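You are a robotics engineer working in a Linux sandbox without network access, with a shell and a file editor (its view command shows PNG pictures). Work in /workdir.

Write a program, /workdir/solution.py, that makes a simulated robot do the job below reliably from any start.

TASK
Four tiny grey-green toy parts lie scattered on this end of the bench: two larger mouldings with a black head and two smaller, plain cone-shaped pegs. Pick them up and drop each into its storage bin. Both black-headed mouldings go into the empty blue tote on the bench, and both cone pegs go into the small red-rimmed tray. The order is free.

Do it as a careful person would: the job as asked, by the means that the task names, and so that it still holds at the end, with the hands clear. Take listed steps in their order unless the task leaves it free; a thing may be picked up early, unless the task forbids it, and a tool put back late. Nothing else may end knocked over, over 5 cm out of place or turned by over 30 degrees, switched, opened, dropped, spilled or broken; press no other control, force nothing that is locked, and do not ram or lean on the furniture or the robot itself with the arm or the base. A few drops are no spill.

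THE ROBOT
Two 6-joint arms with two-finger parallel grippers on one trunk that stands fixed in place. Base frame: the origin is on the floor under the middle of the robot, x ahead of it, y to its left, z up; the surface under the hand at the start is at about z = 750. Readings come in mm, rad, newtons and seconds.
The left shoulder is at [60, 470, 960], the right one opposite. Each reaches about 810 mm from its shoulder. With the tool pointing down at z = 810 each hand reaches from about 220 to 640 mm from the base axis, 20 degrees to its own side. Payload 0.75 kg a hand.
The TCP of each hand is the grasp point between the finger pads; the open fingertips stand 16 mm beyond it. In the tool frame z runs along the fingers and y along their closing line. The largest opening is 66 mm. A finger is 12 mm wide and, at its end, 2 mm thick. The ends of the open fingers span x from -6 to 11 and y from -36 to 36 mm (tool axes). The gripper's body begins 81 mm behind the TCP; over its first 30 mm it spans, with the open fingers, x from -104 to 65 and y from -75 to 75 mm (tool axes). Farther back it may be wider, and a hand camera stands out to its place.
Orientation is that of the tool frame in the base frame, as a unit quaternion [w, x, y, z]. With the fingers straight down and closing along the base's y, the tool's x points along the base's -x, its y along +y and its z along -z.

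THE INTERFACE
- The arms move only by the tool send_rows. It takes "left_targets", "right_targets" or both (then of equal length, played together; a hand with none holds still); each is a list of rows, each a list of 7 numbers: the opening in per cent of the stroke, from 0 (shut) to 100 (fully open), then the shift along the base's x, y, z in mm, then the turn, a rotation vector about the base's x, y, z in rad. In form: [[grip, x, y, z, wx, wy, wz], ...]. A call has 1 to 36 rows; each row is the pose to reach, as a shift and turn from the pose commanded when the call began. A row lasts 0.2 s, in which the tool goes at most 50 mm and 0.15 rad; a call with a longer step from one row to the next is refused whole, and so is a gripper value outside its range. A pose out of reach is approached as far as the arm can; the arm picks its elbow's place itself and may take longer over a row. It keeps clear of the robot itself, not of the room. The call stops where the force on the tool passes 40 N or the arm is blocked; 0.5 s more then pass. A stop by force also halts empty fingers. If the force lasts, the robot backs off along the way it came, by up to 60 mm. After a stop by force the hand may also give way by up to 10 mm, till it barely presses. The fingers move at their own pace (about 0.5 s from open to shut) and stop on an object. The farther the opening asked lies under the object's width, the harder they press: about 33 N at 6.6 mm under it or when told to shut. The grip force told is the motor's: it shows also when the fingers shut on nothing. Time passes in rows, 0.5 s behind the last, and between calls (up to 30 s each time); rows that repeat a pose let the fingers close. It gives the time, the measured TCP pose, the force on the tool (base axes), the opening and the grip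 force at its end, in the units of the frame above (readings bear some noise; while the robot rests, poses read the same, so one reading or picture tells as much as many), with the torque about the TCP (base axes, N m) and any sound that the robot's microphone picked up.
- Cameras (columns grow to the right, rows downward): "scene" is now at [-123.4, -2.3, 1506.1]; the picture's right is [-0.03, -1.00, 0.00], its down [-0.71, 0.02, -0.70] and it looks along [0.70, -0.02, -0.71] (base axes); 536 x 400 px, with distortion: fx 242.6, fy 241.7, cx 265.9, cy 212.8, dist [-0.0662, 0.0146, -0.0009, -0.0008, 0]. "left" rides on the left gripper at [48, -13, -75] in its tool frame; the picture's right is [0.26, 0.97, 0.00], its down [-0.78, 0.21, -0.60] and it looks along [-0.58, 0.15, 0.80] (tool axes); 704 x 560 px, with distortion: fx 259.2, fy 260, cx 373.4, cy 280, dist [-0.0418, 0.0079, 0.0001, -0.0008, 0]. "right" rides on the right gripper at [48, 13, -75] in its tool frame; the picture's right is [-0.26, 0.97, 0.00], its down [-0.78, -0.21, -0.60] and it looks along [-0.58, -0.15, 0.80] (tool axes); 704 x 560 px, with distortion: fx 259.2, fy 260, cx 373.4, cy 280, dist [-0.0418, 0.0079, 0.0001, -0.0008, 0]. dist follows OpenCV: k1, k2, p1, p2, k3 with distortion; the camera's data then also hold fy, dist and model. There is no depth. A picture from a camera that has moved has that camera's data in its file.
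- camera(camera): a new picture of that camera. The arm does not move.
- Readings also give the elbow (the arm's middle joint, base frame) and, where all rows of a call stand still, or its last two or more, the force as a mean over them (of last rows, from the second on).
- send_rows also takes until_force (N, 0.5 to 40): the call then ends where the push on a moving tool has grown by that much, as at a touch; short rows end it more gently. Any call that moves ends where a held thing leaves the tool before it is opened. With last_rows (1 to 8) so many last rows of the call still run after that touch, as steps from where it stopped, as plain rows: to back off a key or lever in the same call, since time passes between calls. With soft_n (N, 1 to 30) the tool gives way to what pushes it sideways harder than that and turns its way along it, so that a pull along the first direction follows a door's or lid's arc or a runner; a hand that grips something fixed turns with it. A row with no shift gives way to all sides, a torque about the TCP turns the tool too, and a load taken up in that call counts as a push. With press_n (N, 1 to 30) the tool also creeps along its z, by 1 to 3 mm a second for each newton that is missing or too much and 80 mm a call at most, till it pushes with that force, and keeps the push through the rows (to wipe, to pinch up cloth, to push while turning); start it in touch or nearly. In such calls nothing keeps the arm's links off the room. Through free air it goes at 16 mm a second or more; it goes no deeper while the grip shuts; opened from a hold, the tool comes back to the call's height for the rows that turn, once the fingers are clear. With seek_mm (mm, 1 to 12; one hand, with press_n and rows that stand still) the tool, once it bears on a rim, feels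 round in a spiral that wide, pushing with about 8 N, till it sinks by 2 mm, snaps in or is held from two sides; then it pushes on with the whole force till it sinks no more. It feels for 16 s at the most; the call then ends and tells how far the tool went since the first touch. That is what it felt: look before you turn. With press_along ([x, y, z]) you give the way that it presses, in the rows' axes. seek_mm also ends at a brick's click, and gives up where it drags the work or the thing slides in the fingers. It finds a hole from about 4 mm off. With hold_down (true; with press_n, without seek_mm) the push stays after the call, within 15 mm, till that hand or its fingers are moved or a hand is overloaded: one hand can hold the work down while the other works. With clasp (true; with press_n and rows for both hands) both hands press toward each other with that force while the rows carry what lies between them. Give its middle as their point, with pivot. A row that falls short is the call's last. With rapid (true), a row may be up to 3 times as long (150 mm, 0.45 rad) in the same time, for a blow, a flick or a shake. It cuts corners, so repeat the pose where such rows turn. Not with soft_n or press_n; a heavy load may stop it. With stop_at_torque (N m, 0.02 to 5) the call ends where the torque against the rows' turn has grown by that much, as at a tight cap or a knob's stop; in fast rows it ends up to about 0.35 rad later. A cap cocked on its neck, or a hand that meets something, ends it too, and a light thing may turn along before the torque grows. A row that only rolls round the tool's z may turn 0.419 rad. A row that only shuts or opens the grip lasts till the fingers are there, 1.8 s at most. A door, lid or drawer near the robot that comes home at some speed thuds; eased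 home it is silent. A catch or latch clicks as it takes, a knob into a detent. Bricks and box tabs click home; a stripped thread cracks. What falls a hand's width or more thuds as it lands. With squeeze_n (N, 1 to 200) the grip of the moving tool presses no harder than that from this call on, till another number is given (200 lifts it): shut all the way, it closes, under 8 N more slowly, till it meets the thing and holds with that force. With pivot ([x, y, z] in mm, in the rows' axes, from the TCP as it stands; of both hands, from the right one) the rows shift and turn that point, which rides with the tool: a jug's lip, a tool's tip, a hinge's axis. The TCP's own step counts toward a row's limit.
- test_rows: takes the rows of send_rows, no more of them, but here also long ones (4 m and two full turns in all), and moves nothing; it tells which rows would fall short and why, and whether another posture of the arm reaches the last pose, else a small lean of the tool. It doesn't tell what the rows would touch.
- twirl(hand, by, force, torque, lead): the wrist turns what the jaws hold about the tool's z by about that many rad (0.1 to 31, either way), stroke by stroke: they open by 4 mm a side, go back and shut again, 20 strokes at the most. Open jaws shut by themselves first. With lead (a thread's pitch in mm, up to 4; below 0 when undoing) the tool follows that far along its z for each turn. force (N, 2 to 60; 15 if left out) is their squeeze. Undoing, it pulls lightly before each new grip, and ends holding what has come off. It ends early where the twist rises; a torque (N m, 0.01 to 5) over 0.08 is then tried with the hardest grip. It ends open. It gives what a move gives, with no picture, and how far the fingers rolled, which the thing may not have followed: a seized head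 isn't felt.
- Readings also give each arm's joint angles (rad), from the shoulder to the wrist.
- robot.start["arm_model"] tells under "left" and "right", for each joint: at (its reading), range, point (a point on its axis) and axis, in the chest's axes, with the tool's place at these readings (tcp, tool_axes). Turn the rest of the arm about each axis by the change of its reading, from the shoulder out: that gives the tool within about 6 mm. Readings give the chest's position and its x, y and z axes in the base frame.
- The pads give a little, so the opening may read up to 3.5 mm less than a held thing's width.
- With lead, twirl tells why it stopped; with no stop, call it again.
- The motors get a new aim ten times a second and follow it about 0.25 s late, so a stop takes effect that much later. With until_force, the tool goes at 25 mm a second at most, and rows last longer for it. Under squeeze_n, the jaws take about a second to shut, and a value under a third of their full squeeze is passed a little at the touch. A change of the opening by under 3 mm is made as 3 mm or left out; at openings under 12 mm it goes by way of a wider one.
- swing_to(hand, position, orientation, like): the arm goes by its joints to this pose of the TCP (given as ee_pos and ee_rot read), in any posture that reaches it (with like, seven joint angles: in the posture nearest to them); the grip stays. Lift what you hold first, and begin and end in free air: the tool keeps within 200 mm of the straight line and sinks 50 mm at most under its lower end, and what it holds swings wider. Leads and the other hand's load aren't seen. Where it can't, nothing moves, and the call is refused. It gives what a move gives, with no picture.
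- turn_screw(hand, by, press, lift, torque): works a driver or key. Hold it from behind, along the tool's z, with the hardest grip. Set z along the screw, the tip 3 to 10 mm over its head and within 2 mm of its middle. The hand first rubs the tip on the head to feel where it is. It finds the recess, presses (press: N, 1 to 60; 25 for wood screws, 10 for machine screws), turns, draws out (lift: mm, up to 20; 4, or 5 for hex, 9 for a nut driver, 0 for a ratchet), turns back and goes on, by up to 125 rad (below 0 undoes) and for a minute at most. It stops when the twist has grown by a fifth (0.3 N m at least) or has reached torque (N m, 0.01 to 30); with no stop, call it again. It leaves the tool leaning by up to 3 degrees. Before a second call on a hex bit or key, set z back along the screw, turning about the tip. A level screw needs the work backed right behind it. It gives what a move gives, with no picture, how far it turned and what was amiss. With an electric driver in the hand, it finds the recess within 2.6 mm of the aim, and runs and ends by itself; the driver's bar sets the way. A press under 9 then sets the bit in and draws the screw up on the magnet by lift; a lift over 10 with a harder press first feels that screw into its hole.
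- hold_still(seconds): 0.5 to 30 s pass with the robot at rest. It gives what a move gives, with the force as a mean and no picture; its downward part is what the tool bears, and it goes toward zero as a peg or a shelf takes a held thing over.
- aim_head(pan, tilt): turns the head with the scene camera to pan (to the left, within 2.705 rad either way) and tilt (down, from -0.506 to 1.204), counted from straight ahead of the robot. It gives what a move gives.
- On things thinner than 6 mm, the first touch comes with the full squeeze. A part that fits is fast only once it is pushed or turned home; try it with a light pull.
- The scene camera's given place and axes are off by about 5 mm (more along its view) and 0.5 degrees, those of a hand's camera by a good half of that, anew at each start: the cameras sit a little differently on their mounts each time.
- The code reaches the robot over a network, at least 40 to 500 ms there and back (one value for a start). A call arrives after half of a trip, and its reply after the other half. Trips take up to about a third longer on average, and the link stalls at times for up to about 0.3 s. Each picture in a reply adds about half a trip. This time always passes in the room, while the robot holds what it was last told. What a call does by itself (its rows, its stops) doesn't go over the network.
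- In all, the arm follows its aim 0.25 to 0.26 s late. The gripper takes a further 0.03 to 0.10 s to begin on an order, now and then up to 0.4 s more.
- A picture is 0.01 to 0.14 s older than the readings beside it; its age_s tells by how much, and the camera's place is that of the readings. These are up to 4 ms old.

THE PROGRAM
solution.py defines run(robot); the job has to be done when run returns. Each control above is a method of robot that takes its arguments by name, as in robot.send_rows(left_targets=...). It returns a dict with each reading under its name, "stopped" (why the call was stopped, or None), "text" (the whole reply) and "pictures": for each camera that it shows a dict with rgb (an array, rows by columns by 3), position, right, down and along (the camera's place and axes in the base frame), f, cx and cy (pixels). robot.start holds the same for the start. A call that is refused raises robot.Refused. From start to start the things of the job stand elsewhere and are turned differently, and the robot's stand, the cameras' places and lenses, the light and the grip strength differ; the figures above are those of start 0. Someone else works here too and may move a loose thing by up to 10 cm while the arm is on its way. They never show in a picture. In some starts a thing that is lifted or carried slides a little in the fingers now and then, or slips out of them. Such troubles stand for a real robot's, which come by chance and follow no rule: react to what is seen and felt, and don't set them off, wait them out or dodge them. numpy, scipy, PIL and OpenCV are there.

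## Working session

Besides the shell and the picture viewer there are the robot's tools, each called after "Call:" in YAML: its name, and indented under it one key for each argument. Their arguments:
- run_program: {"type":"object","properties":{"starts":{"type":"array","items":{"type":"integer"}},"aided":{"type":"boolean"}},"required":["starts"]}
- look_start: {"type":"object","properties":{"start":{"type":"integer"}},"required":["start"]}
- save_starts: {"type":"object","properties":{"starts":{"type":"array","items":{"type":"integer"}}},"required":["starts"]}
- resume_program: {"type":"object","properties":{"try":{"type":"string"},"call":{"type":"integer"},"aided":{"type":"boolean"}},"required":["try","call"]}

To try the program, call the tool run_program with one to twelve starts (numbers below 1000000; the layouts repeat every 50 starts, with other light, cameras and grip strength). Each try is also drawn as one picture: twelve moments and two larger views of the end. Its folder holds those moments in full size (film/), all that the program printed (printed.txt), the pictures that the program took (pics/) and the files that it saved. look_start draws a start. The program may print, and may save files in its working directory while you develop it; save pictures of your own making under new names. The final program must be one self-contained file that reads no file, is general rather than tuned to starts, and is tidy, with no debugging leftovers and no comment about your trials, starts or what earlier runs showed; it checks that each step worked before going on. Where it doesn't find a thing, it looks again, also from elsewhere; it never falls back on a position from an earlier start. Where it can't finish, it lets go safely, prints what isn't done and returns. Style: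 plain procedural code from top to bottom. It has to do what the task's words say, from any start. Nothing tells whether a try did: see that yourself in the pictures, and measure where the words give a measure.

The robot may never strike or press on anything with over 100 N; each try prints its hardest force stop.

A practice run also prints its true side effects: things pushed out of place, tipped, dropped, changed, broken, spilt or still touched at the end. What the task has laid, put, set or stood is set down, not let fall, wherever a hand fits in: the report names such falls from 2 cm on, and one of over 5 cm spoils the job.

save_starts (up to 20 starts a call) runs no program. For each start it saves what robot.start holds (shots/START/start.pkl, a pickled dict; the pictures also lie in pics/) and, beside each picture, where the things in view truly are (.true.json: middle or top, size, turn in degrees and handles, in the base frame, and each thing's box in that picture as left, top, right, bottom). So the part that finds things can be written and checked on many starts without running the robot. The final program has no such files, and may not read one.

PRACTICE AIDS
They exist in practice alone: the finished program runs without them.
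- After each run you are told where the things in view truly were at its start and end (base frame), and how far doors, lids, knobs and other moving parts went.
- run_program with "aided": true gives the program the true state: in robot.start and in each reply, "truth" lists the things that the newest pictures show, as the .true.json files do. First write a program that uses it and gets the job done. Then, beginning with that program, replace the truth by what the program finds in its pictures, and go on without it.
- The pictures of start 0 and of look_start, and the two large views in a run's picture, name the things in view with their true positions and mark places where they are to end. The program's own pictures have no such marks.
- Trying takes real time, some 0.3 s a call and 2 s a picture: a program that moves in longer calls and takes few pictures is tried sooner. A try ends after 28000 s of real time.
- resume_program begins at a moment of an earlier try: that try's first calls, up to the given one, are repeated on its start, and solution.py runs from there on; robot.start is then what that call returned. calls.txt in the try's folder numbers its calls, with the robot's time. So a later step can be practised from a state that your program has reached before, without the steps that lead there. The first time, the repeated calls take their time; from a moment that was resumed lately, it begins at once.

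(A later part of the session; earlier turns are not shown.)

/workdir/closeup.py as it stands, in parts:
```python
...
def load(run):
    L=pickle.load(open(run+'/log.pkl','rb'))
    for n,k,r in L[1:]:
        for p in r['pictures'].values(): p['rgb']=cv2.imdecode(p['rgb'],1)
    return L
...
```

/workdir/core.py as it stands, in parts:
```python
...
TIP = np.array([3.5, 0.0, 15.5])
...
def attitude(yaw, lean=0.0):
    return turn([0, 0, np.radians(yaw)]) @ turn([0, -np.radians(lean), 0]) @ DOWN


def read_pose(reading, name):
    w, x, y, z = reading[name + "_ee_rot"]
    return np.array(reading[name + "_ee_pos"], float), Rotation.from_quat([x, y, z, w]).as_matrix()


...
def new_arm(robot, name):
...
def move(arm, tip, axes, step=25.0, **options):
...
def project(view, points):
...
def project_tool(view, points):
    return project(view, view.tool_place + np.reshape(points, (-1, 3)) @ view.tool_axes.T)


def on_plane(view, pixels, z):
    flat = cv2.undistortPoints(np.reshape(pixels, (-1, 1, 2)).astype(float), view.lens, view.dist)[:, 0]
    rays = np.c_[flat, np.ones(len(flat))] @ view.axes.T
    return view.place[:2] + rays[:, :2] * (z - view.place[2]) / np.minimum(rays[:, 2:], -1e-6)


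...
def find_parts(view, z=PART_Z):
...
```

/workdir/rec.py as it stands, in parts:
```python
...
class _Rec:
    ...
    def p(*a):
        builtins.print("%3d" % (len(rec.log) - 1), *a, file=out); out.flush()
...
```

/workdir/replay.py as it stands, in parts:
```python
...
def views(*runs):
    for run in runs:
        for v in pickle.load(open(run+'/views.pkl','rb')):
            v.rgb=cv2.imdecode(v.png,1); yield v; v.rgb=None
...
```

View /workdir/v.png

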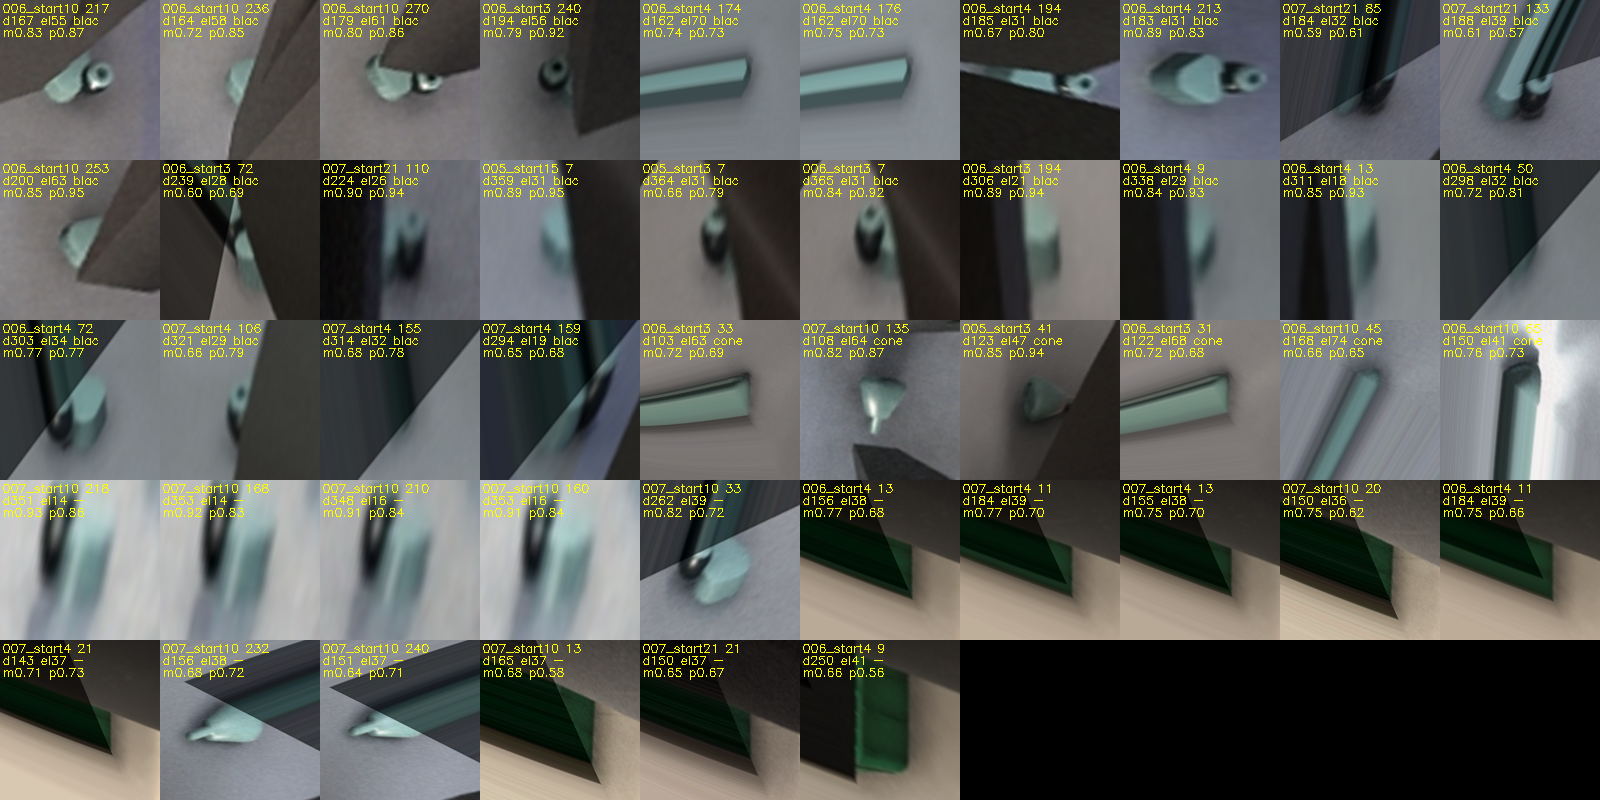

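```bash
cd /workdir && cat > an9.py <<'E'
from replay import views
from core import *
FINGER=[(15.5,-2.5,9,2.5),(-10,-12,14,10),(-56,-28,28,25)]
T=[]
for run,calls in (('runs/006_start10',(3,5,9)),('runs/006_start4',(186,188,202))):
  for v in views(run):
    if v.call in calls:
        im=np.uint8((v.rgb[...,::-1]/255.)**0.6*255)
        for side in(-1,1):
            P=[(x,side*(v.width/2+t),z) for z,a,b,th in FINGER for x in(a,b) for t in(0,th)]
            u=project_tool(v,P).clip(-2000,2000)
            cv2.polylines(im,[cv2.convexHull(np.int32(u))],True,(0,255,255),1)
        T.append(im)
cv2.imwrite('v.png',np.vstack([np.hstack(T[:3]),np.hstack(T[3:6])]))
E
python3 an9.py
```

```text
(no output)
```

View /workdir/v.png

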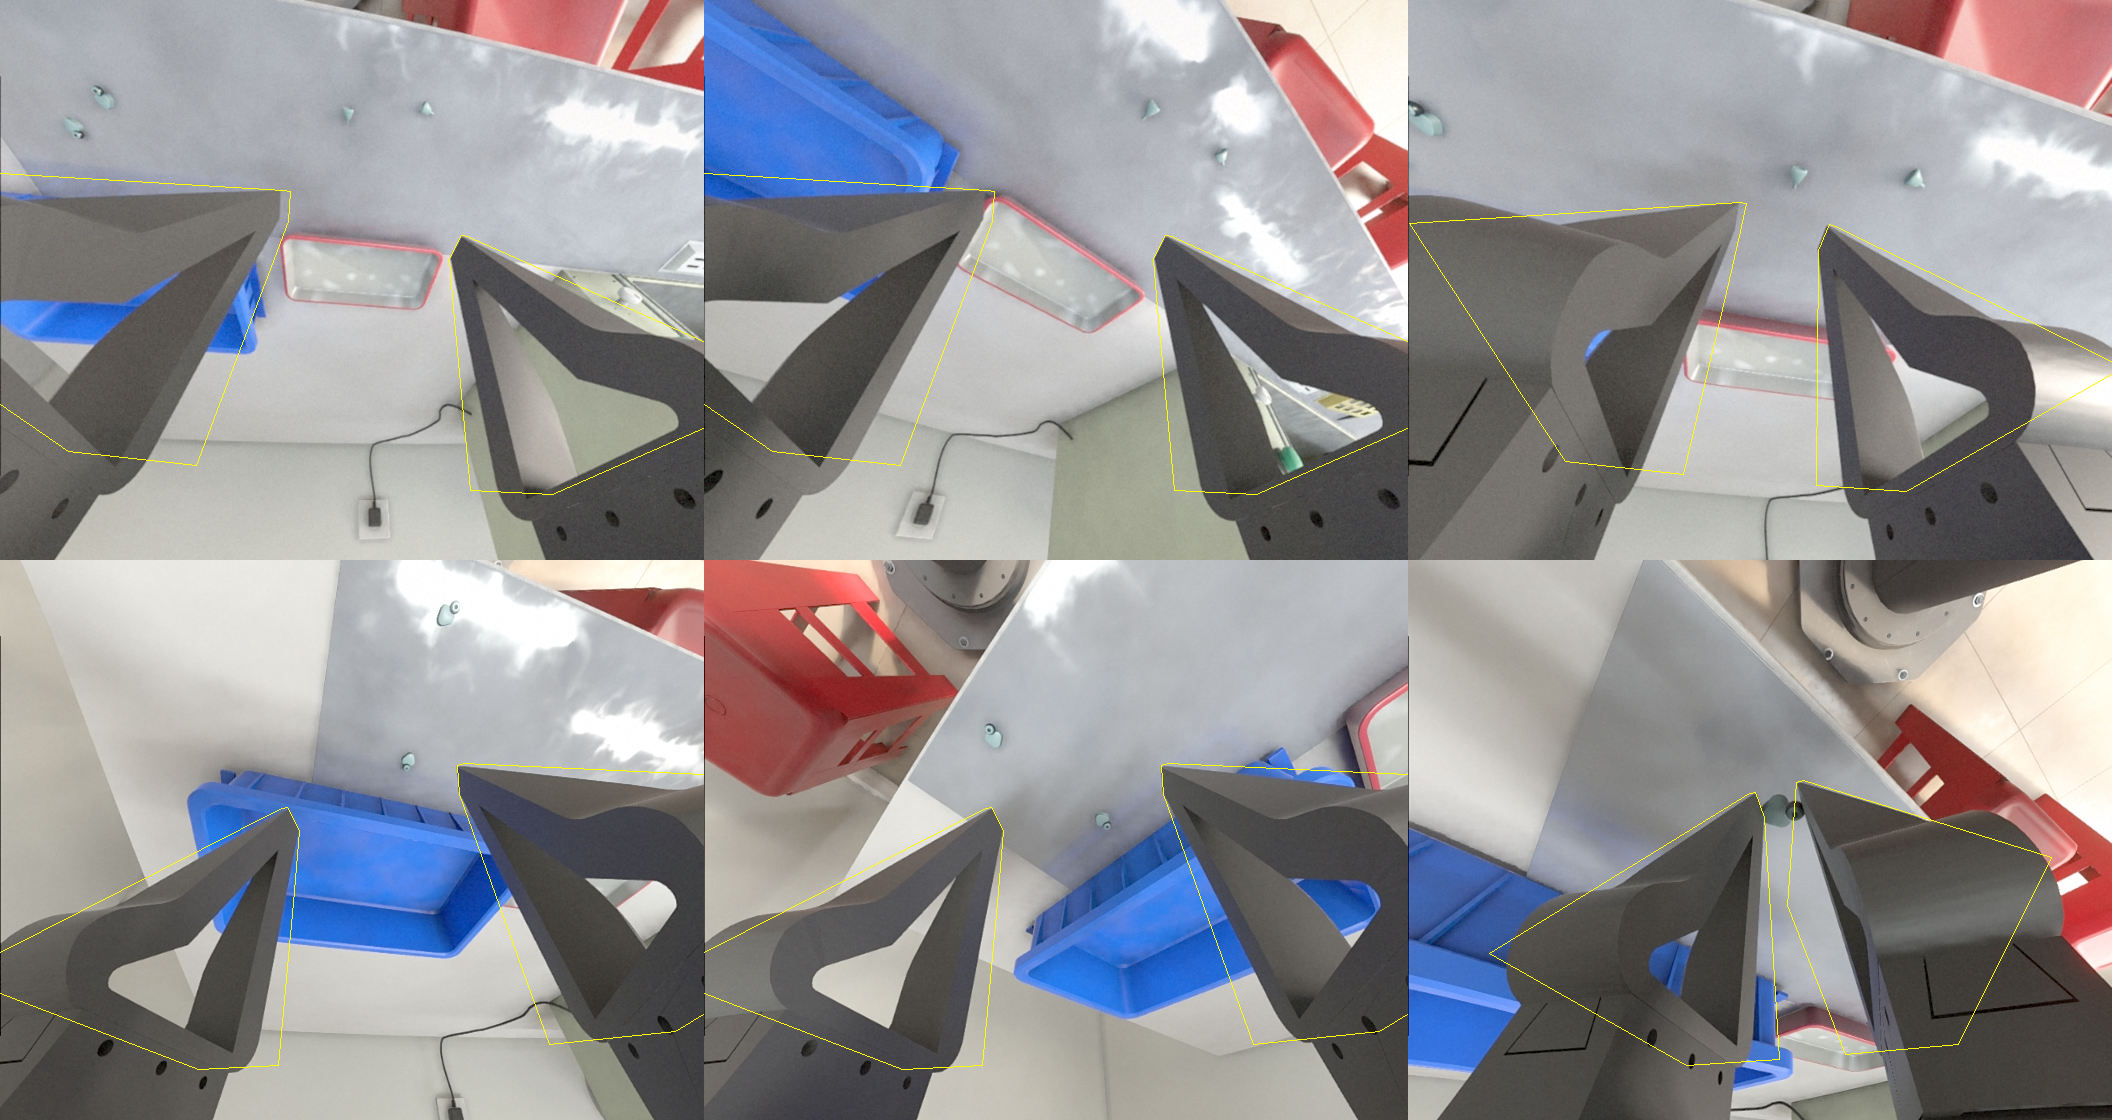

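```bash
cd /workdir && cat > bins1.py <<'E'
from core import *
FINGER = [(15.5, -2.5, 9, 2.5), (-10, -12, 14, 10), (-56, -28, 28, 25)]
def finger_corners(opening, side):
    return np.array([(x, side * (opening / 2 + y), z) for z, front, back, thick in FINGER for x in (front, back) for y in (0, thick)])
def clear_mask(view):
    clear = np.ones(view.rgb.shape[:2], np.uint8)
    for side in (-1, 1):
        pixels = project_tool(view, finger_corners(view.width, side))
        pixels = np.vstack([pixels, pixels[:4].mean(0) + 4 * (pixels - pixels[:4].mean(0))[4:]])
        cv2.fillConvexPoly(clear, cv2.convexHull(np.int32(pixels.clip(-9000, 9000))), 0)
    return cv2.erode(clear, np.ones((5, 5)), borderValue=0) > 0

def new_bins():
    tote = SimpleNamespace(name="tote", half=np.array([100, 155]), rim=822, wall=22, band=None, pose=None,
                           sections=[(821, 0), (808, 0), (790, 6), (770, 10), (752, 14)])
    tray = SimpleNamespace(name="tray", half=np.array([55, 100]), rim=776, wall=10, band=3, pose=None,
                           sections=[(775, 2), (769, 2)])
    return {"moulding": tote, "peg": tray}

def outside(bin, xy, pose=None):
    """Distance from the outer edge of the bin's rim, negative inside."""
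    x, y, angle = bin.pose if pose is None else pose
    c, s = np.cos(angle), np.sin(angle)
    q = np.abs((xy - [x, y]) @ [[c, -s], [s, c]]) - bin.half + 13
    return np.hypot(*np.maximum(q, 0).T).T + np.minimum(q.max(-1), 0) - 13

def bin_colour(bin, rgb):
    red, green, blue = np.log(cv2.GaussianBlur(rgb.astype(np.float32), (0, 0), 0.5) + 12).transpose(2, 0, 1)
    if bin.name == "tote":
        return (blue - red > 0.55) & (blue - green > 0.3) & (blue > np.log(55)), (blue - red < 0.4) & (green > np.log(75))
    return (red - green > 0.25) & (red - blue > 0.2) & (red > np.log(70)), (red - green < 0.12) & (green > np.log(75))

def fit_bin(bin, views, stride=3):
    spots, signs = [], []
    for view in views:
        coloured, plain = bin_colour(bin, view.rgb)
        sign = ((coloured * 1 - plain) * view.clear)[::stride, ::stride]
        pixels = np.argwhere(sign)[:, ::-1] * stride
        spot = np.array([on_plane(view, pixels, z) for z, _ in bin.sections])
        near = outside(bin, spot[0]) < 130
        spots.append(spot[:, near]); signs.append(sign[sign != 0][near])
    spots, signs = np.concatenate(spots, 1), np.concatenate(signs)
    insets = np.array(bin.sections)[:, 1:]
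    if (signs > 0).sum() < 30: return None
    def misfit(pose, pick=slice(None)):
        gap = outside(bin, spots[:, pick], pose) + insets
        gap = (abs(gap) - bin.band if bin.band else gap).min(0)
        return np.maximum(gap * signs[pick], 0)
    fit = least_squares(lambda p: np.r_[misfit(p), (p - bin.pose) * [0.1, 0.1, 30]], bin.pose, loss="cauchy", f_scale=4, x_scale=[1, 1, 0.01])
    wrong = (misfit(fit.x) > 4).sum() / (signs > 0).sum()
    return fit.x, wrong, (signs > 0).sum()

if __name__ == '__main__':
  import glob,pickle,time
  from replay import views
  np.set_printoptions(precision=1, suppress=True, linewidth=220)
  B=new_bins(); E={}
  for run in sorted(glob.glob('runs/00[567]_*')):
    tr={t['name'][-4:]:t['centre'] for t in pickle.load(open(run+'/log.pkl','rb'))[0][2]['truth']}
    n={}
    for v in views(run):
      n[v.name]=n.get(v.name,0)+1
      if n[v.name]>6: continue
      v.clear=clear_mask(v); T=[t for t in v.truth if t['name'][:4] in('blac','cone')]
      d=[min((p.xy-t['centre'][:2] for t in T),key=np.linalg.norm) for p in find_parts(v) if T]; d=[x for x in d if np.linalg.norm(x)<18]
      if not d: continue
      off=np.median(d,0); s=''
      for b in B.values():
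        b.pose=np.r_[tr[b.name][:2]+off+[8,-8],0.02]; t0=time.time(); r=fit_bin(b,[v])
        s+=' | %s %s'%(b.name,'none' if r is None else '%s %.1f wrong %.2f n %d t %.1f'%(r[0][:2]-tr[b.name][:2]-off,np.degrees(r[0][2]),r[1],r[2],time.time()-t0))
      print(run[5:],v.call,v.name,off,s)
E
python3 bins1.py
```

```text
005_start15 3 left [-3.7 -2.6]  | tote [-3.3 -0.1] 1.1 wrong 0.02 n 539 t 0.1 | tray [ 3.8 -4.6] -0.4 wrong 0.00 n 143 t 0.0
005_start15 5 left [-2.7 -3.9]  | tote [-3.4 10.2] -0.1 wrong 0.00 n 3562 t 0.2 | tray [ 2.9 -2.1] -1.6 wrong 0.00 n 181 t 0.1
005_start15 7 left [-2.8 -3.9]  | tote [-11.5   4.2] 0.5 wrong 0.01 n 1079 t 0.1 | tray [ 2.8 -3.5] 0.5 wrong 0.00 n 140 t 0.1
005_start15 9 left [-2.8 -3.6]  | tote [-3.  -8.2] 0.9 wrong 0.00 n 52 t 0.1 | tray [ 3.2 -2.9] -0.1 wrong 0.00 n 164 t 0.1
005_start15 11 left [-2.9 -3.9]  | tote [-2.1 -8.2] 1.2 wrong 0.00 n 279 t 0.1 | tray [ 3.7 -8. ] 0.1 wrong 0.00 n 79 t 0.1
005_start15 13 left [-2.7 -3.7]  | tote none | tray [ 3.9 -8. ] -0.7 wrong 0.00 n 85 t 0.1
005_start3 3 left [-2.2 -0.4]  | tote [-2.4 -8. ] 0.2 wrong 0.00 n 606 t 0.1 | tray [ 0.2 -1.7] -0.9 wrong 0.00 n 209 t 0.1
005_start3 5 left [-2.1 -2.2]  | tote [-1.3 10.4] 0.4 wrong 0.00 n 3601 t 0.2 | tray [0.6 0.3] -0.6 wrong 0.00 n 211 t 0.1
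005_start3 7 left [-2.2 -0.5]  | tote [-18.8   7.1] -3.8 wrong 0.01 n 851 t 0.1 | tray [ 2.4 -2.8] 0.5 wrong 0.00 n 205 t 0.1
005_start3 9 left [-1.9 -2.2]  | tote [-1.  -8.2] 1.1 wrong 0.00 n 57 t 0.1 | tray [3.5 0.1] -1.2 wrong 0.00 n 226 t 0.1
005_start3 11 left [-2.5 -0.9]  | tote [-0.4 -8.2] 1.2 wrong 0.00 n 59 t 0.1 | tray [ 1.  -8.1] 0.8 wrong 0.00 n 155 t 0.1
005_start3 13 left [-1.6 -2.4]  | tote none | tray [ 2.  -8.1] 0.8 wrong 0.01 n 153 t 0.1
006_start10 3 left [7.1 4.9]  | tote none | tray [3.8 6.8] 1.8 wrong 0.00 n 188 t 0.1
006_start10 5 left [7.8 3.9]  | tote [13.  16.4] 1.0 wrong 0.00 n 3084 t 0.1 | tray [ 4.9 10.6] 3.0 wrong 0.00 n 196 t 0.1
006_start10 7 left [7.5 5.1]  | tote [ 8.2 13. ] 0.2 wrong 0.01 n 1204 t 0.1 | tray [3.  0.4] 3.0 wrong 0.00 n 222 t 0.1
006_start10 9 left [7.8 5.4]  | tote none | tray [ 2.7 -8.2] 1.9 wrong 0.05 n 149 t 0.0
006_start10 11 left [8.7 5.7]  | tote none | tray [ 1.4 -8.2] 1.5 wrong 0.26 n 246 t 0.0
006_start10 13 left [9.2 5.4]  | tote none | tray [ 0.7 -8.1] 0.6 wrong 0.34 n 305 t 0.0
006_start10 187 right [7.1 0. ]  | tote [-4.3  6.5] 0.1 wrong 0.00 n 2386 t 0.1 | tray [-1.3 -8.6] -0.0 wrong 0.00 n 58 t 0.1
006_start10 189 right [7.  0.2]  | tote [-3.4  1.4] 1.4 wrong 0.01 n 3354 t 0.3 | tray none
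006_start10 191 right [7.3 0.3]  | tote [-2.9  5.7] 0.2 wrong 0.01 n 2586 t 0.2 | tray [-3.7 -0.9] 0.4 wrong 0.00 n 183 t 0.0
006_start10 193 right [7.2 1. ]  | tote [ 0.3 -1.6] 1.2 wrong 0.00 n 3460 t 0.1 | tray [-0.5 -7.2] -2.6 wrong 0.00 n 80 t 0.0
006_start10 195 right [7.4 1.7]  | tote [-0.5 -0.3] 1.7 wrong 0.00 n 2489 t 0.2 | tray [  2.3 -11.3] -5.3 wrong 0.11 n 109 t 0.0
006_start10 197 right [7.5 1.9]  | tote [-0.6  1.9] 2.6 wrong 0.02 n 1923 t 0.2 | tray [  2.6 -15.4] -7.7 wrong 0.21 n 130 t 0.0
006_start3 3 left [-1.4 -1.9]  | tote [-1.7 -8. ] 0.0 wrong 0.00 n 606 t 0.1 | tray [ 2.  -2.1] -1.0 wrong 0.00 n 210 t 0.1
006_start3 5 left [-0.5 -3.4]  | tote [-2.1  9.7] 0.2 wrong 0.00 n 3520 t 0.2 | tray [1.  0.1] -0.8 wrong 0.00 n 210 t 0.1
006_start3 7 left [-1.3 -1.7]  | tote [-16.1   5.3] -3.7 wrong 0.01 n 822 t 0.1 | tray [ 3.3 -3.8] 1.1 wrong 0.00 n 208 t 0.1
006_start3 9 left [-1.  -2.1]  | tote none | tray [ 1.7 -8.4] 3.5 wrong 0.01 n 147 t 0.1
006_start3 11 left [-0.6 -3.3]  | tote none | tray [ 7.4 -8. ] -1.2 wrong 0.00 n 91 t 0.0
006_start3 13 left [-0.2 -3.5]  | tote none | tray [ 8.7 -8. ] -1.5 wrong 0.00 n 88 t 0.0
006_start3 214 right [-8.8  4.6]  | tote [5.9 6.8] 1.8 wrong 0.00 n 2369 t 0.1 | tray none
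006_start3 216 right [-2.8  4.5]  | tote [1.1 5.6] 2.4 wrong 0.00 n 3245 t 0.2 | tray none
006_start3 218 right [-4.7  5.2]  | tote [2.4 3.2] 3.8 wrong 0.00 n 2269 t 0.2 | tray [-23.4 -21.8] 32.4 wrong 0.02 n 92 t 0.0
006_start3 220 right [-1.9  5.1]  | tote [3.8 5.5] 1.8 wrong 0.01 n 775 t 0.1 | tray none
006_start3 222 right [-3.3  5. ]  | tote [3.4 7.7] 0.7 wrong 0.01 n 700 t 0.1 | tray none
006_start3 224 right [-2.8  5.8]  | tote [ 6.  11.7] 1.5 wrong 0.00 n 632 t 0.0 | tray none
006_start4 3 left [6.  8.7]  | tote [ 4.3 -8.1] 0.9 wrong 0.00 n 586 t 0.1 | tray [3.2 1.5] 0.9 wrong 0.00 n 134 t 0.1
006_start4 5 left [6.4 7. ]  | tote [ 1.  11.2] -1.0 wrong 0.00 n 3467 t 0.1 | tray [ 1.3 -1.2] -0.2 wrong 0.00 n 152 t 0.1
006_start4 7 left [6.3 7.9]  | tote [-8.9 11. ] -2.7 wrong 0.01 n 641 t 0.0 | tray [3.2 1.3] 1.5 wrong 0.00 n 176 t 0.1
006_start4 9 left [8.8 6.7]  | tote [ 0.4 -7.7] 3.7 wrong 0.01 n 176 t 0.1 | tray [ 1.4 -8.5] 4.3 wrong 0.00 n 288 t 0.1
006_start4 11 left [8.6 6.5]  | tote [ -0.2 -28.6] 6.1 wrong 0.02 n 180 t 0.0 | tray [-1.  -9.6] 10.9 wrong 0.00 n 371 t 0.1
006_start4 13 left [10.9  4.8]  | tote [ -7.1 -25.2] 8.7 wrong 0.04 n 123 t 0.0 | tray [ 7.5 -8. ] 2.9 wrong 0.00 n 88 t 0.0
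006_start4 184 right [6.8 0.5]  | tote [0.1 0.7] 0.7 wrong 0.00 n 2425 t 0.1 | tray [ 1.5 -7.1] 0.9 wrong 0.00 n 65 t 0.0
006_start4 186 right [7. 1.]  | tote [0.1 0.6] 1.0 wrong 0.00 n 3505 t 0.2 | tray none
006_start4 188 right [7.1 1.2]  | tote [-1.4  1. ] 2.6 wrong 0.00 n 2605 t 0.2 | tray [0.8 3.6] 0.7 wrong 0.00 n 94 t 0.1
006_start4 190 right [6.6 2.2]  | tote [-1.7  0. ] 0.4 wrong 0.01 n 1475 t 0.1 | tray [3.5 0.1] -6.7 wrong 0.13 n 101 t 0.0
006_start4 192 right [6.9 1.9]  | tote [1.7 3.9] 1.7 wrong 0.01 n 1651 t 0.1 | tray [2.  4.3] -5.4 wrong 0.14 n 109 t 0.0
006_start4 194 right [8.2 3.2]  | tote [ 2.  12.2] 3.4 wrong 0.08 n 618 t 0.0 | tray [ 2.5 -1.1] -9.9 wrong 0.32 n 139 t 0.0
007_start10 3 left [6.9 5.9]  | tote none | tray [4.2 7.3] 1.9 wrong 0.00 n 188 t 0.1
007_start10 5 left [7.5 4.9]  | tote [13.7 16.5] 1.1 wrong 0.00 n 3084 t 0.1 | tray [ 5.4 11.5] 3.0 wrong 0.00 n 196 t 0.1
007_start10 7 left [7.4 5.8]  | tote [ 8.7 13.4] 0.1 wrong 0.01 n 1204 t 0.1 | tray [3.3 0.6] 2.9 wrong 0.00 n 222 t 0.1
007_start10 9 left [ 7.8 10.7]  | tote [-4.3 12.9] 9.7 wrong 0.00 n 36 t 0.1 | tray [ 2.3 -8.2] 1.9 wrong 0.00 n 638 t 0.1
007_start10 11 left [8.8 9.4]  | tote none | tray [ 1.  -8.8] 6.7 wrong 0.12 n 563 t 0.1
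007_start10 13 left [9.4 8.6]  | tote none | tray [ 3.6 -9.9] 24.3 wrong 0.15 n 418 t 0.1
007_start21 3 left [-10.   -4.2]  | tote none | tray [ 1.5 -1.9] -0.7 wrong 0.00 n 185 t 0.1
007_start21 5 left [-10.   -3.9]  | tote [-0.7 11.2] 0.3 wrong 0.00 n 2596 t 0.1 | tray [ 1.5 -1.6] -0.8 wrong 0.00 n 181 t 0.1
007_start21 7 left [-9.1 -4.1]  | tote [-12.3   5.4] -1.6 wrong 0.01 n 1022 t 0.1 | tray [ 3.2 -3.3] 0.5 wrong 0.00 n 161 t 0.1
007_start21 9 left [-9.8 -4.7]  | tote [-5.6 -1.8] 2.0 wrong 0.00 n 169 t 0.1 | tray [  2.9 -12. ] -0.5 wrong 0.00 n 398 t 0.1
007_start21 11 left [-9.9 -4.7]  | tote [-18.2   4.4] 8.1 wrong 0.03 n 77 t 0.0 | tray [ 2.1 -8.5] 5.0 wrong 0.00 n 352 t 0.1
007_start21 13 left [-9.6 -4.7]  | tote [-17.9 -14.7] 9.9 wrong 0.00 n 48 t 0.0 | tray [ 8. -8.] 1.1 wrong 0.00 n 151 t 0.0
007_start4 3 left [5.2 9.3]  | tote [ 3.1 -8.1] 0.7 wrong 0.00 n 586 t 0.1 | tray [2.5 0.8] 0.7 wrong 0.00 n 134 t 0.1
007_start4 5 left [5.8 7.7]  | tote [ 1.3 11.9] -0.4 wrong 0.00 n 3482 t 0.1 | tray [1.6 2. ] 0.3 wrong 0.00 n 160 t 0.1
007_start4 7 left [5.5 9. ]  | tote [-11.5  10. ] -2.3 wrong 0.01 n 645 t 0.1 | tray [2.6 0.5] 0.8 wrong 0.00 n 173 t 0.1
007_start4 9 left [5.7 8.6]  | tote [ 2.5 -7.3] 2.7 wrong 0.01 n 109 t 0.0 | tray [ 3.3 -8.3] 3.6 wrong 0.00 n 303 t 0.1
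007_start4 11 left [7.6 7.6]  | tote [ -8.3 -11.1] 8.1 wrong 0.03 n 91 t 0.0 | tray [-1.6 -9.5] 9.2 wrong 0.01 n 439 t 0.1
007_start4 13 left [7.4 7.8]  | tote [-14.6 -11.9] 12.7 wrong 0.00 n 54 t 0.0 | tray [ 9.4 -7.9] 2.8 wrong 0.00 n 96 t 0.1
```

```bash
cd /workdir && cat > an10.py <<'E'
from replay import views
from bins1 import *
import pickle
T=[]
for run,calls in (('runs/006_start3',(5,7,216)),('runs/006_start4',(184,186,188))):
  tr={t['name'][-4:]:t['centre'] for t in pickle.load(open(run+'/log.pkl','rb'))[0][2]['truth']}
  for v in views(run):
    if v.call in calls:
        im=np.uint8((v.rgb[...,::-1]/255.)**0.7*255)
        Tt=[t for t in v.truth if t['name'][:4] in('blac','cone')]
        d=[min((p.xy-t['centre'][:2] for t in Tt),key=np.linalg.norm) for p in find_parts(v)]; off=np.median([x for x in d if np.linalg.norm(x)<18],0)
        for nm,z,hx,hy,c in(('tote',821,100,155,(0,255,255)),('tote',752,86,141,(0,255,0)),('tray',775,55,100,(0,255,255))):
            t=np.linspace(-1,1,30); P=np.vstack([np.c_[t*hx,t*0+hy],np.c_[t*0+hx,-t*hy],np.c_[-t*hx,t*0-hy],np.c_[t*0-hx,t*hy]])+tr[nm][:2]+off
            P=np.c_[P,np.full(len(P),z)]; P=P[((P-v.place)@v.axes)[:,2]>30]
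            for u in project(v,P).clip(-999,999): cv2.circle(im,tuple(int(a) for a in u),1,c,-1)
        T.append(im[:420])
cv2.imwrite('v.png',np.vstack([np.hstack(T[:3]),np.hstack(T[3:6])]))
E
python3 an10.py
```

```text
(no output)
```

View /workdir/v.png

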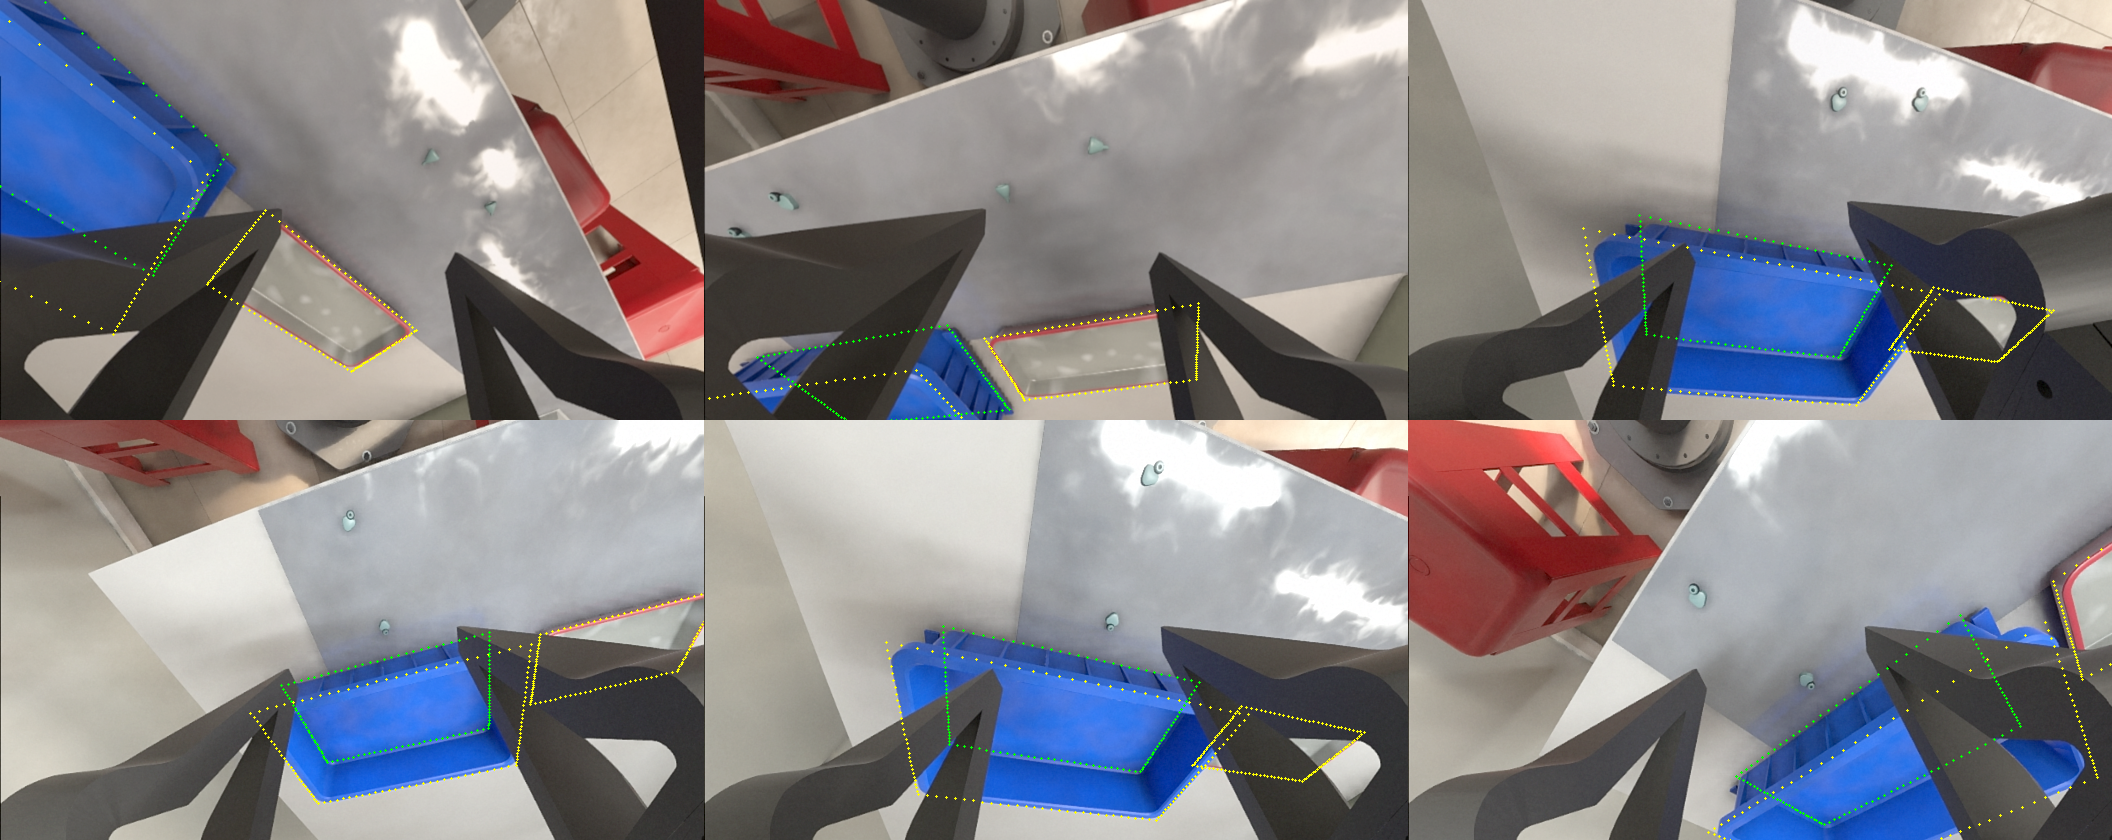

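```bash
cd /workdir && python3 - <<'E'
import pickle,numpy as np
d=pickle.load(open('shots/0/start.pkl','rb'))
for k,v in d['arm_model']['left'].items(): print(k,np.round(v,2).tolist())
print(d['arm_model']['right']['range'])
E
cat > exp4.py <<'E'

def run(robot):
    for name, s in (("left", 1), ("right", -1)):
        arm = new_arm(robot, name)
        place, now = read_pose(arm.reading, name)
        for xy in ((200, 250), (260, 100), (330, 200), (260, -60), (420, 100), (500, 230)):
            out = ""
            for yaw in range(-170, 171, 20):
                axes = attitude(yaw)
                way = np.r_[np.r_[xy[0], s * xy[1], 753] - axes @ TIP - place, Rotation.from_matrix(axes @ now.T).as_rotvec()]
                r = robot.test_rows(**{name + "_targets": [[40, *map(float, way * [1, 1, .3, 1, 1, 1])], [40, *map(float, way)]]})
                out += " %d:%s" % (yaw, "X" if "would fall short" in r["text"] else ".")
                if "would fall short" in r["text"]: last = r["text"]
            print(name, xy, out)
            if "X" in out: print(last[:400])
E
cat core.py exp4.py > solution.py
```

```text
at [0.66, -0.06, 0.0, 1.51, -0.0, 1.69, 0.66]
range [[-3.05, 3.05], [-1.82, 1.22], [0.0, 0.0], [0.03, 3.11], [-3.05, 3.05], [-1.83, 2.2], [-3.05, 3.05]]
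point [[60.0, 470.0, -48.0], [60.0, 470.0, 0.0], [60.0, 470.0, 0.0], [93.2, 444.0, 302.9], [249.6, 321.4, 325.7], [327.8, 260.1, 337.1], [327.2, 261.0, 232.3]]
axis [[0.0, 0.0, -1.0], [0.62, 0.79, 0.0], [0.0, 0.0, 0.0], [0.62, 0.79, 0.0], [-0.78, 0.61, -0.11], [0.62, 0.79, 0.0], [0.01, -0.01, 1.0]]Traceback (most recent call last):
  File "<stdin>", line 3, in <module>
    return _wrapfunc(a, 'round', decimals=decimals, out=out)
    return _wrapit(obj, method, *args, **kwds)
    result = getattr(arr, method)(*args, **kwds)
numpy._core._exceptions._UFuncOutputCastingError: Cannot cast ufunc 'multiply' output from dtype('float64') to dtype('bool') with casting rule 'same_kind'
```

Call:
run_program:
  starts: [0]
  aided: true

```text
start 0: the program ran to its end; ended at 102 s after 216 calls; force stops 0; side effects: none; picture: runs/008_start0/film.png
truly, at the start (base frame, mm): black-headed moulding middle [416.0, 101.0, 757.0], turned -11.0 degrees; empty blue tote middle [526.0, -79.0, 786.0], turned -90.0 degrees; black-headed moulding middle [385.0, -114.0, 757.0], turned -48.0 degrees; cone peg middle [323.0, 180.0, 755.0], turned -90.0 degrees; small red tray middle [501.0, 213.0, 763.0], turned -90.0 degrees; cone peg middle [308.0, 254.0, 755.0], turned -20.0 degrees; red stop button of the right fume booth middle [458.0, 548.0, 985.0], slid to -0.0 (shut 0.0, open 4.0); green start button of the right fume booth middle [458.0, 554.0, 898.0], slid to -0.0 (shut 0.0, open 4.0); fan speed knob of the right fume booth middle [455.0, 548.0, 820.0], turned to 0.0 degrees (shut 0.0, open 120.0)
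truly, at the end (base frame, mm): black-headed moulding middle [416.0, 101.0, 757.0], turned -11.0 degrees; empty blue tote middle [526.0, -79.0, 786.0], turned -90.0 degrees; black-headed moulding middle [385.0, -114.0, 757.0], turned -48.0 degrees; cone peg middle [323.0, 180.0, 755.0], turned -90.0 degrees; small red tray middle [501.0, 213.0, 763.0], turned -90.0 degrees; cone peg middle [308.0, 254.0, 755.0], turned -20.0 degrees; red stop button of the right fume booth middle [458.0, 548.0, 985.0], slid to -0.0 (shut 0.0, open 4.0); green start button of the right fume booth middle [458.0, 554.0, 898.0], slid to -0.0 (shut 0.0, open 4.0); fan speed knob of the right fume booth middle [455.0, 548.0, 820.0], turned to 0.0 degrees (shut 0.0, open 120.0)
truly, parts that move: red stop button of the right fume booth slides from 0 (shut) to 4 (open) mm: -0 at the start, -0 to -0 on the way, -0 at the end; green start button of the right fume booth slides from 0 (shut) to 4 (open) mm: -0 at the start, -0 to -0 on the way, -0 at the end; fan speed knob of the right fume booth turns from 0 (shut) to 120 (open) degrees: 0 at the start, 0 to 0 on the way, 0 at the end
es the last pose)
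left (420, 100)  -170:. -150:. -130:. -110:. -90:. -70:. -50:. -30:. -10:. 10:. 30:. 50:. 70:. 90:. 110:. 130:. 150:X 170:X
left hand would fall short: row 1, 2 (row 1: joint 6 at its end (1 is at the shoulder); short by 48.0 mm and 0.681 rad; another posture of the arm reaches the last pose)
left (500, 230)  -170:. -150:. -130:. -110:. -90:. -70:. -50:. -30:. -10:. 10:. 30:. 50:. 70:. 90:. 110:. 130:. 150:X 170:X
left hand would fall short: row 1, 2 (row 1: joint 6 at its end (1 is at the shoulder); short by 28.0 mm and 0.419 rad; another posture of the arm reaches the last pose)
right (200, 250)  -170:X -150:X -130:X -110:X -90:X -70:X -50:X -30:X -10:X 10:X 30:X 50:X 70:X 90:X 110:X 130:X 150:X 170:X
right hand would fall short: row 2 (row 2: the arm would meet the robot's body; short by 42.0 mm and 0.0 rad; no clear posture reaches the last pose from here; it does with the tool turned by [-0.297, 0.436, 0.0] rad about the base axes)
right (260, 100)  -170:X -150:X -130:X -110:. -90:. -70:. -50:. -30:. -10:. 10:. 30:. 50:. 70:. 90:. 110:. 130:. 150:. 170:.
right hand would fall short: row 1, 2 (row 1: joint 6 at its end (1 is at the shoulder); short by 13.0 mm and 0.297 rad; another posture of the arm reaches the last pose)
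right (330, 200)  -170:X -150:X -130:. -110:. -90:. -70:. -50:. -30:. -10:. 10:. 30:. 50:. 70:. 90:. 110:. 130:. 150:. 170:.
right hand would fall short: row 1, 2 (row 1: joint 6 at its end (1 is at the shoulder); short by 24.0 mm and 0.401 rad; another posture of the arm reaches the last pose)
right (260, -60)  -170:X -150:X -130:X -110:X -90:. -70:. -50:X -30:. -10:. 10:. 30:. 50:X 70:X 90:X 110:X 130:X 150:X 170:X
right hand would fall short: row 1 (row 1: the arm is stretched; short by 16.0 mm and 0.279 rad; another posture of the arm reaches the last pose)
right (420, 100)  -170:X -150:X -130:. -110:. -90:. -70:. -50:. -30:. -10:. 10:. 30:. 50:. 70:. 90:. 110:. 130:. 150:. 170:.
right hand would fall short: row 1, 2 (row 1: joint 6 at its end (1 is at the shoulder); short by 24.0 mm and 0.401 rad; another posture of the arm reaches the last pose)
right (500, 230)  -170:X -150:X -130:. -110:. -90:. -70:. -50:. -30:. -10:. 10:. 30:. 50:. 70:. 90:. 110:. 130:. 150:. 170:.
right hand would fall short: row 1, 2 (row 1: joint 6 at its end (1 is at the shoulder); short by 5.0 mm and 0.07 rad; no clear posture reaches the last pose from here; it does with the tool turned by [0.227, 0.122, 0.0] rad about the base axes)
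```

```bash
cd /workdir && cut -c1-260 runs/008_start0/printed.txt | head -14; awk '{print}' summ.txt | head -8
```

```text
left (200, 250)  -170:X -150:X -130:X -110:X -90:X -70:X -50:X -30:X -10:X 10:X 30:X 50:X 70:X 90:X 110:X 130:X 150:X 170:X
left hand would fall short: row 1, 2 (row 1: joint 6 at its end (1 is at the shoulder); short by 45.0 mm and 0.82 rad; no clear posture reaches the last pose from here; it does with the tool turned by [-0.297, 0.436, 0.0] rad about the base axes)
left (260, 100)  -170:. -150:. -130:. -110:. -90:. -70:. -50:. -30:. -10:. 10:. 30:. 50:. 70:. 90:. 110:. 130:X 150:X 170:X
left hand would fall short: row 1, 2 (row 1: joint 6 at its end (1 is at the shoulder); short by 61.0 mm and 0.89 rad; another posture of the arm reaches the last pose)
left (330, 200)  -170:. -150:. -130:. -110:. -90:. -70:. -50:. -30:. -10:. 10:. 30:. 50:. 70:. 90:. 110:. 130:. 150:X 170:X
left hand would fall short: row 1, 2 (row 1: joint 6 at its end (1 is at the shoulder); short by 26.0 mm and 0.663 rad; another posture of the arm reaches the last pose)
left (260, -60)  -170:X -150:X -130:X -110:X -90:X -70:X -50:X -30:X -10:X 10:X 30:X 50:X 70:X 90:X 110:X 130:X 150:X 170:X
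left hand would fall short: row 1, 2 (row 1: the arm would meet the other arm; short by 128.0 mm and 1.117 rad; another posture of the arm reaches the last pose)
left (420, 100)  -170:. -150:. -130:. -110:. -90:. -70:. -50:. -30:. -10:. 10:. 30:. 50:. 70:. 90:. 110:. 130:. 150:X 170:X
left hand would fall short: row 1, 2 (row 1: joint 6 at its end (1 is at the shoulder); short by 48.0 mm and 0.681 rad; another posture of the arm reaches the last pose)
left (500, 230)  -170:. -150:. -130:. -110:. -90:. -70:. -50:. -30:. -10:. 10:. 30:. 50:. 70:. 90:. 110:. 130:. 150:X 170:X
left hand would fall short: row 1, 2 (row 1: joint 6 at its end (1 is at the shoulder); short by 28.0 mm and 0.419 rad; another posture of the arm reaches the last pose)
right (200, 250)  -170:X -150:X -130:X -110:X -90:X -70:X -50:X -30:X -10:X 10:X 30:X 50:X 70:X 90:X 110:X 130:X 150:X 170:X
right hand would fall short: row 2 (row 2: the arm would meet the robot's body; short by 42.0 mm and 0.0 rad; no clear posture reaches the last pose from here; it does with the tool turned by [-0.297, 0.436, 0.0] rad about the base axes)
== 0 L [326.7, 261.7, 1097.4] [-0.003, 0.001, 1.0, 0.003] R [285.2, -55.1, 1068.8] [-0.003, -0.001, 1.0, -0.005] [0.0, -0.1, 960.0] [-0.026, 0.791]
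    black-headed m (385.0, -114.0, 757.0) [18.0, 13.0, 7.0] -48.0 0 [753.0, 760.0] lr
    black-headed m (416.0, 101.0, 757.0) [18.0, 13.0, 7.0] -11.0 0 [753.0, 760.0] lr
    cone peg       (308.0, 254.0, 755.0) [11.0, 6.0, 13.0] -20.0 82 [751.0, 759.0] lr
    cone peg       (323.0, 180.0, 755.0) [11.0, 6.0, 13.0] -90.0 82 [751.0, 759.0] lr
    empty blue tot (526.0, -79.0, 786.0) [310.0, 200.0, 68.0] -90.0 1 [750.0, 822.0] slr
    fan speed knob (455.0, 548.0, 820.0) None None None None sl
    small red tray (501.0, 213.0, 763.0) [200.0, 110.0, 22.0] -90.0 2 [750.0, 776.0] slr
```

```bash
cd /workdir && cat > exp4.py <<'E'

def run(robot):
    arms = {n: new_arm(robot, n) for n in ("left", "right")}
    move(arms["right"], np.array([270, -330, 960.]), attitude(0))
    arm = arms["left"]; name = "left"
    move(arm, np.array([330, 200, 860.]), attitude(0))
    place, now = read_pose(arm.reading, name)
    for y in (400, 330, 250, 150, 50):
        for x in (190, 215, 240, 265, 290):
            out = ""
            for yaw, lean in ((0, 0), (-45, 0), (-90, 0), (-135, 0), (45, 0), (0, -20), (-45, -20), (-170, 20)):
                axes = attitude(yaw, lean)
                way = np.r_[np.r_[x, y, 753] - axes @ TIP - place, Rotation.from_matrix(axes @ now.T).as_rotvec()]
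                r = robot.test_rows(**{name + "_targets": [[40, *map(float, way * [1, 1, 0, 1, 1, 1])], [40, *map(float, way)]]})
                t = r["text"]
                out += " %d/%d:%s" % (yaw, lean, t.split("short by ")[1].split(" ")[0] + ("b" if "body" in t else "?") if "would fall short" in t else ".")
            print(x, y, out)
    print(list(r), r["text"])
E
cat core.py exp4.py > solution.py
```

```text
(no output)
```

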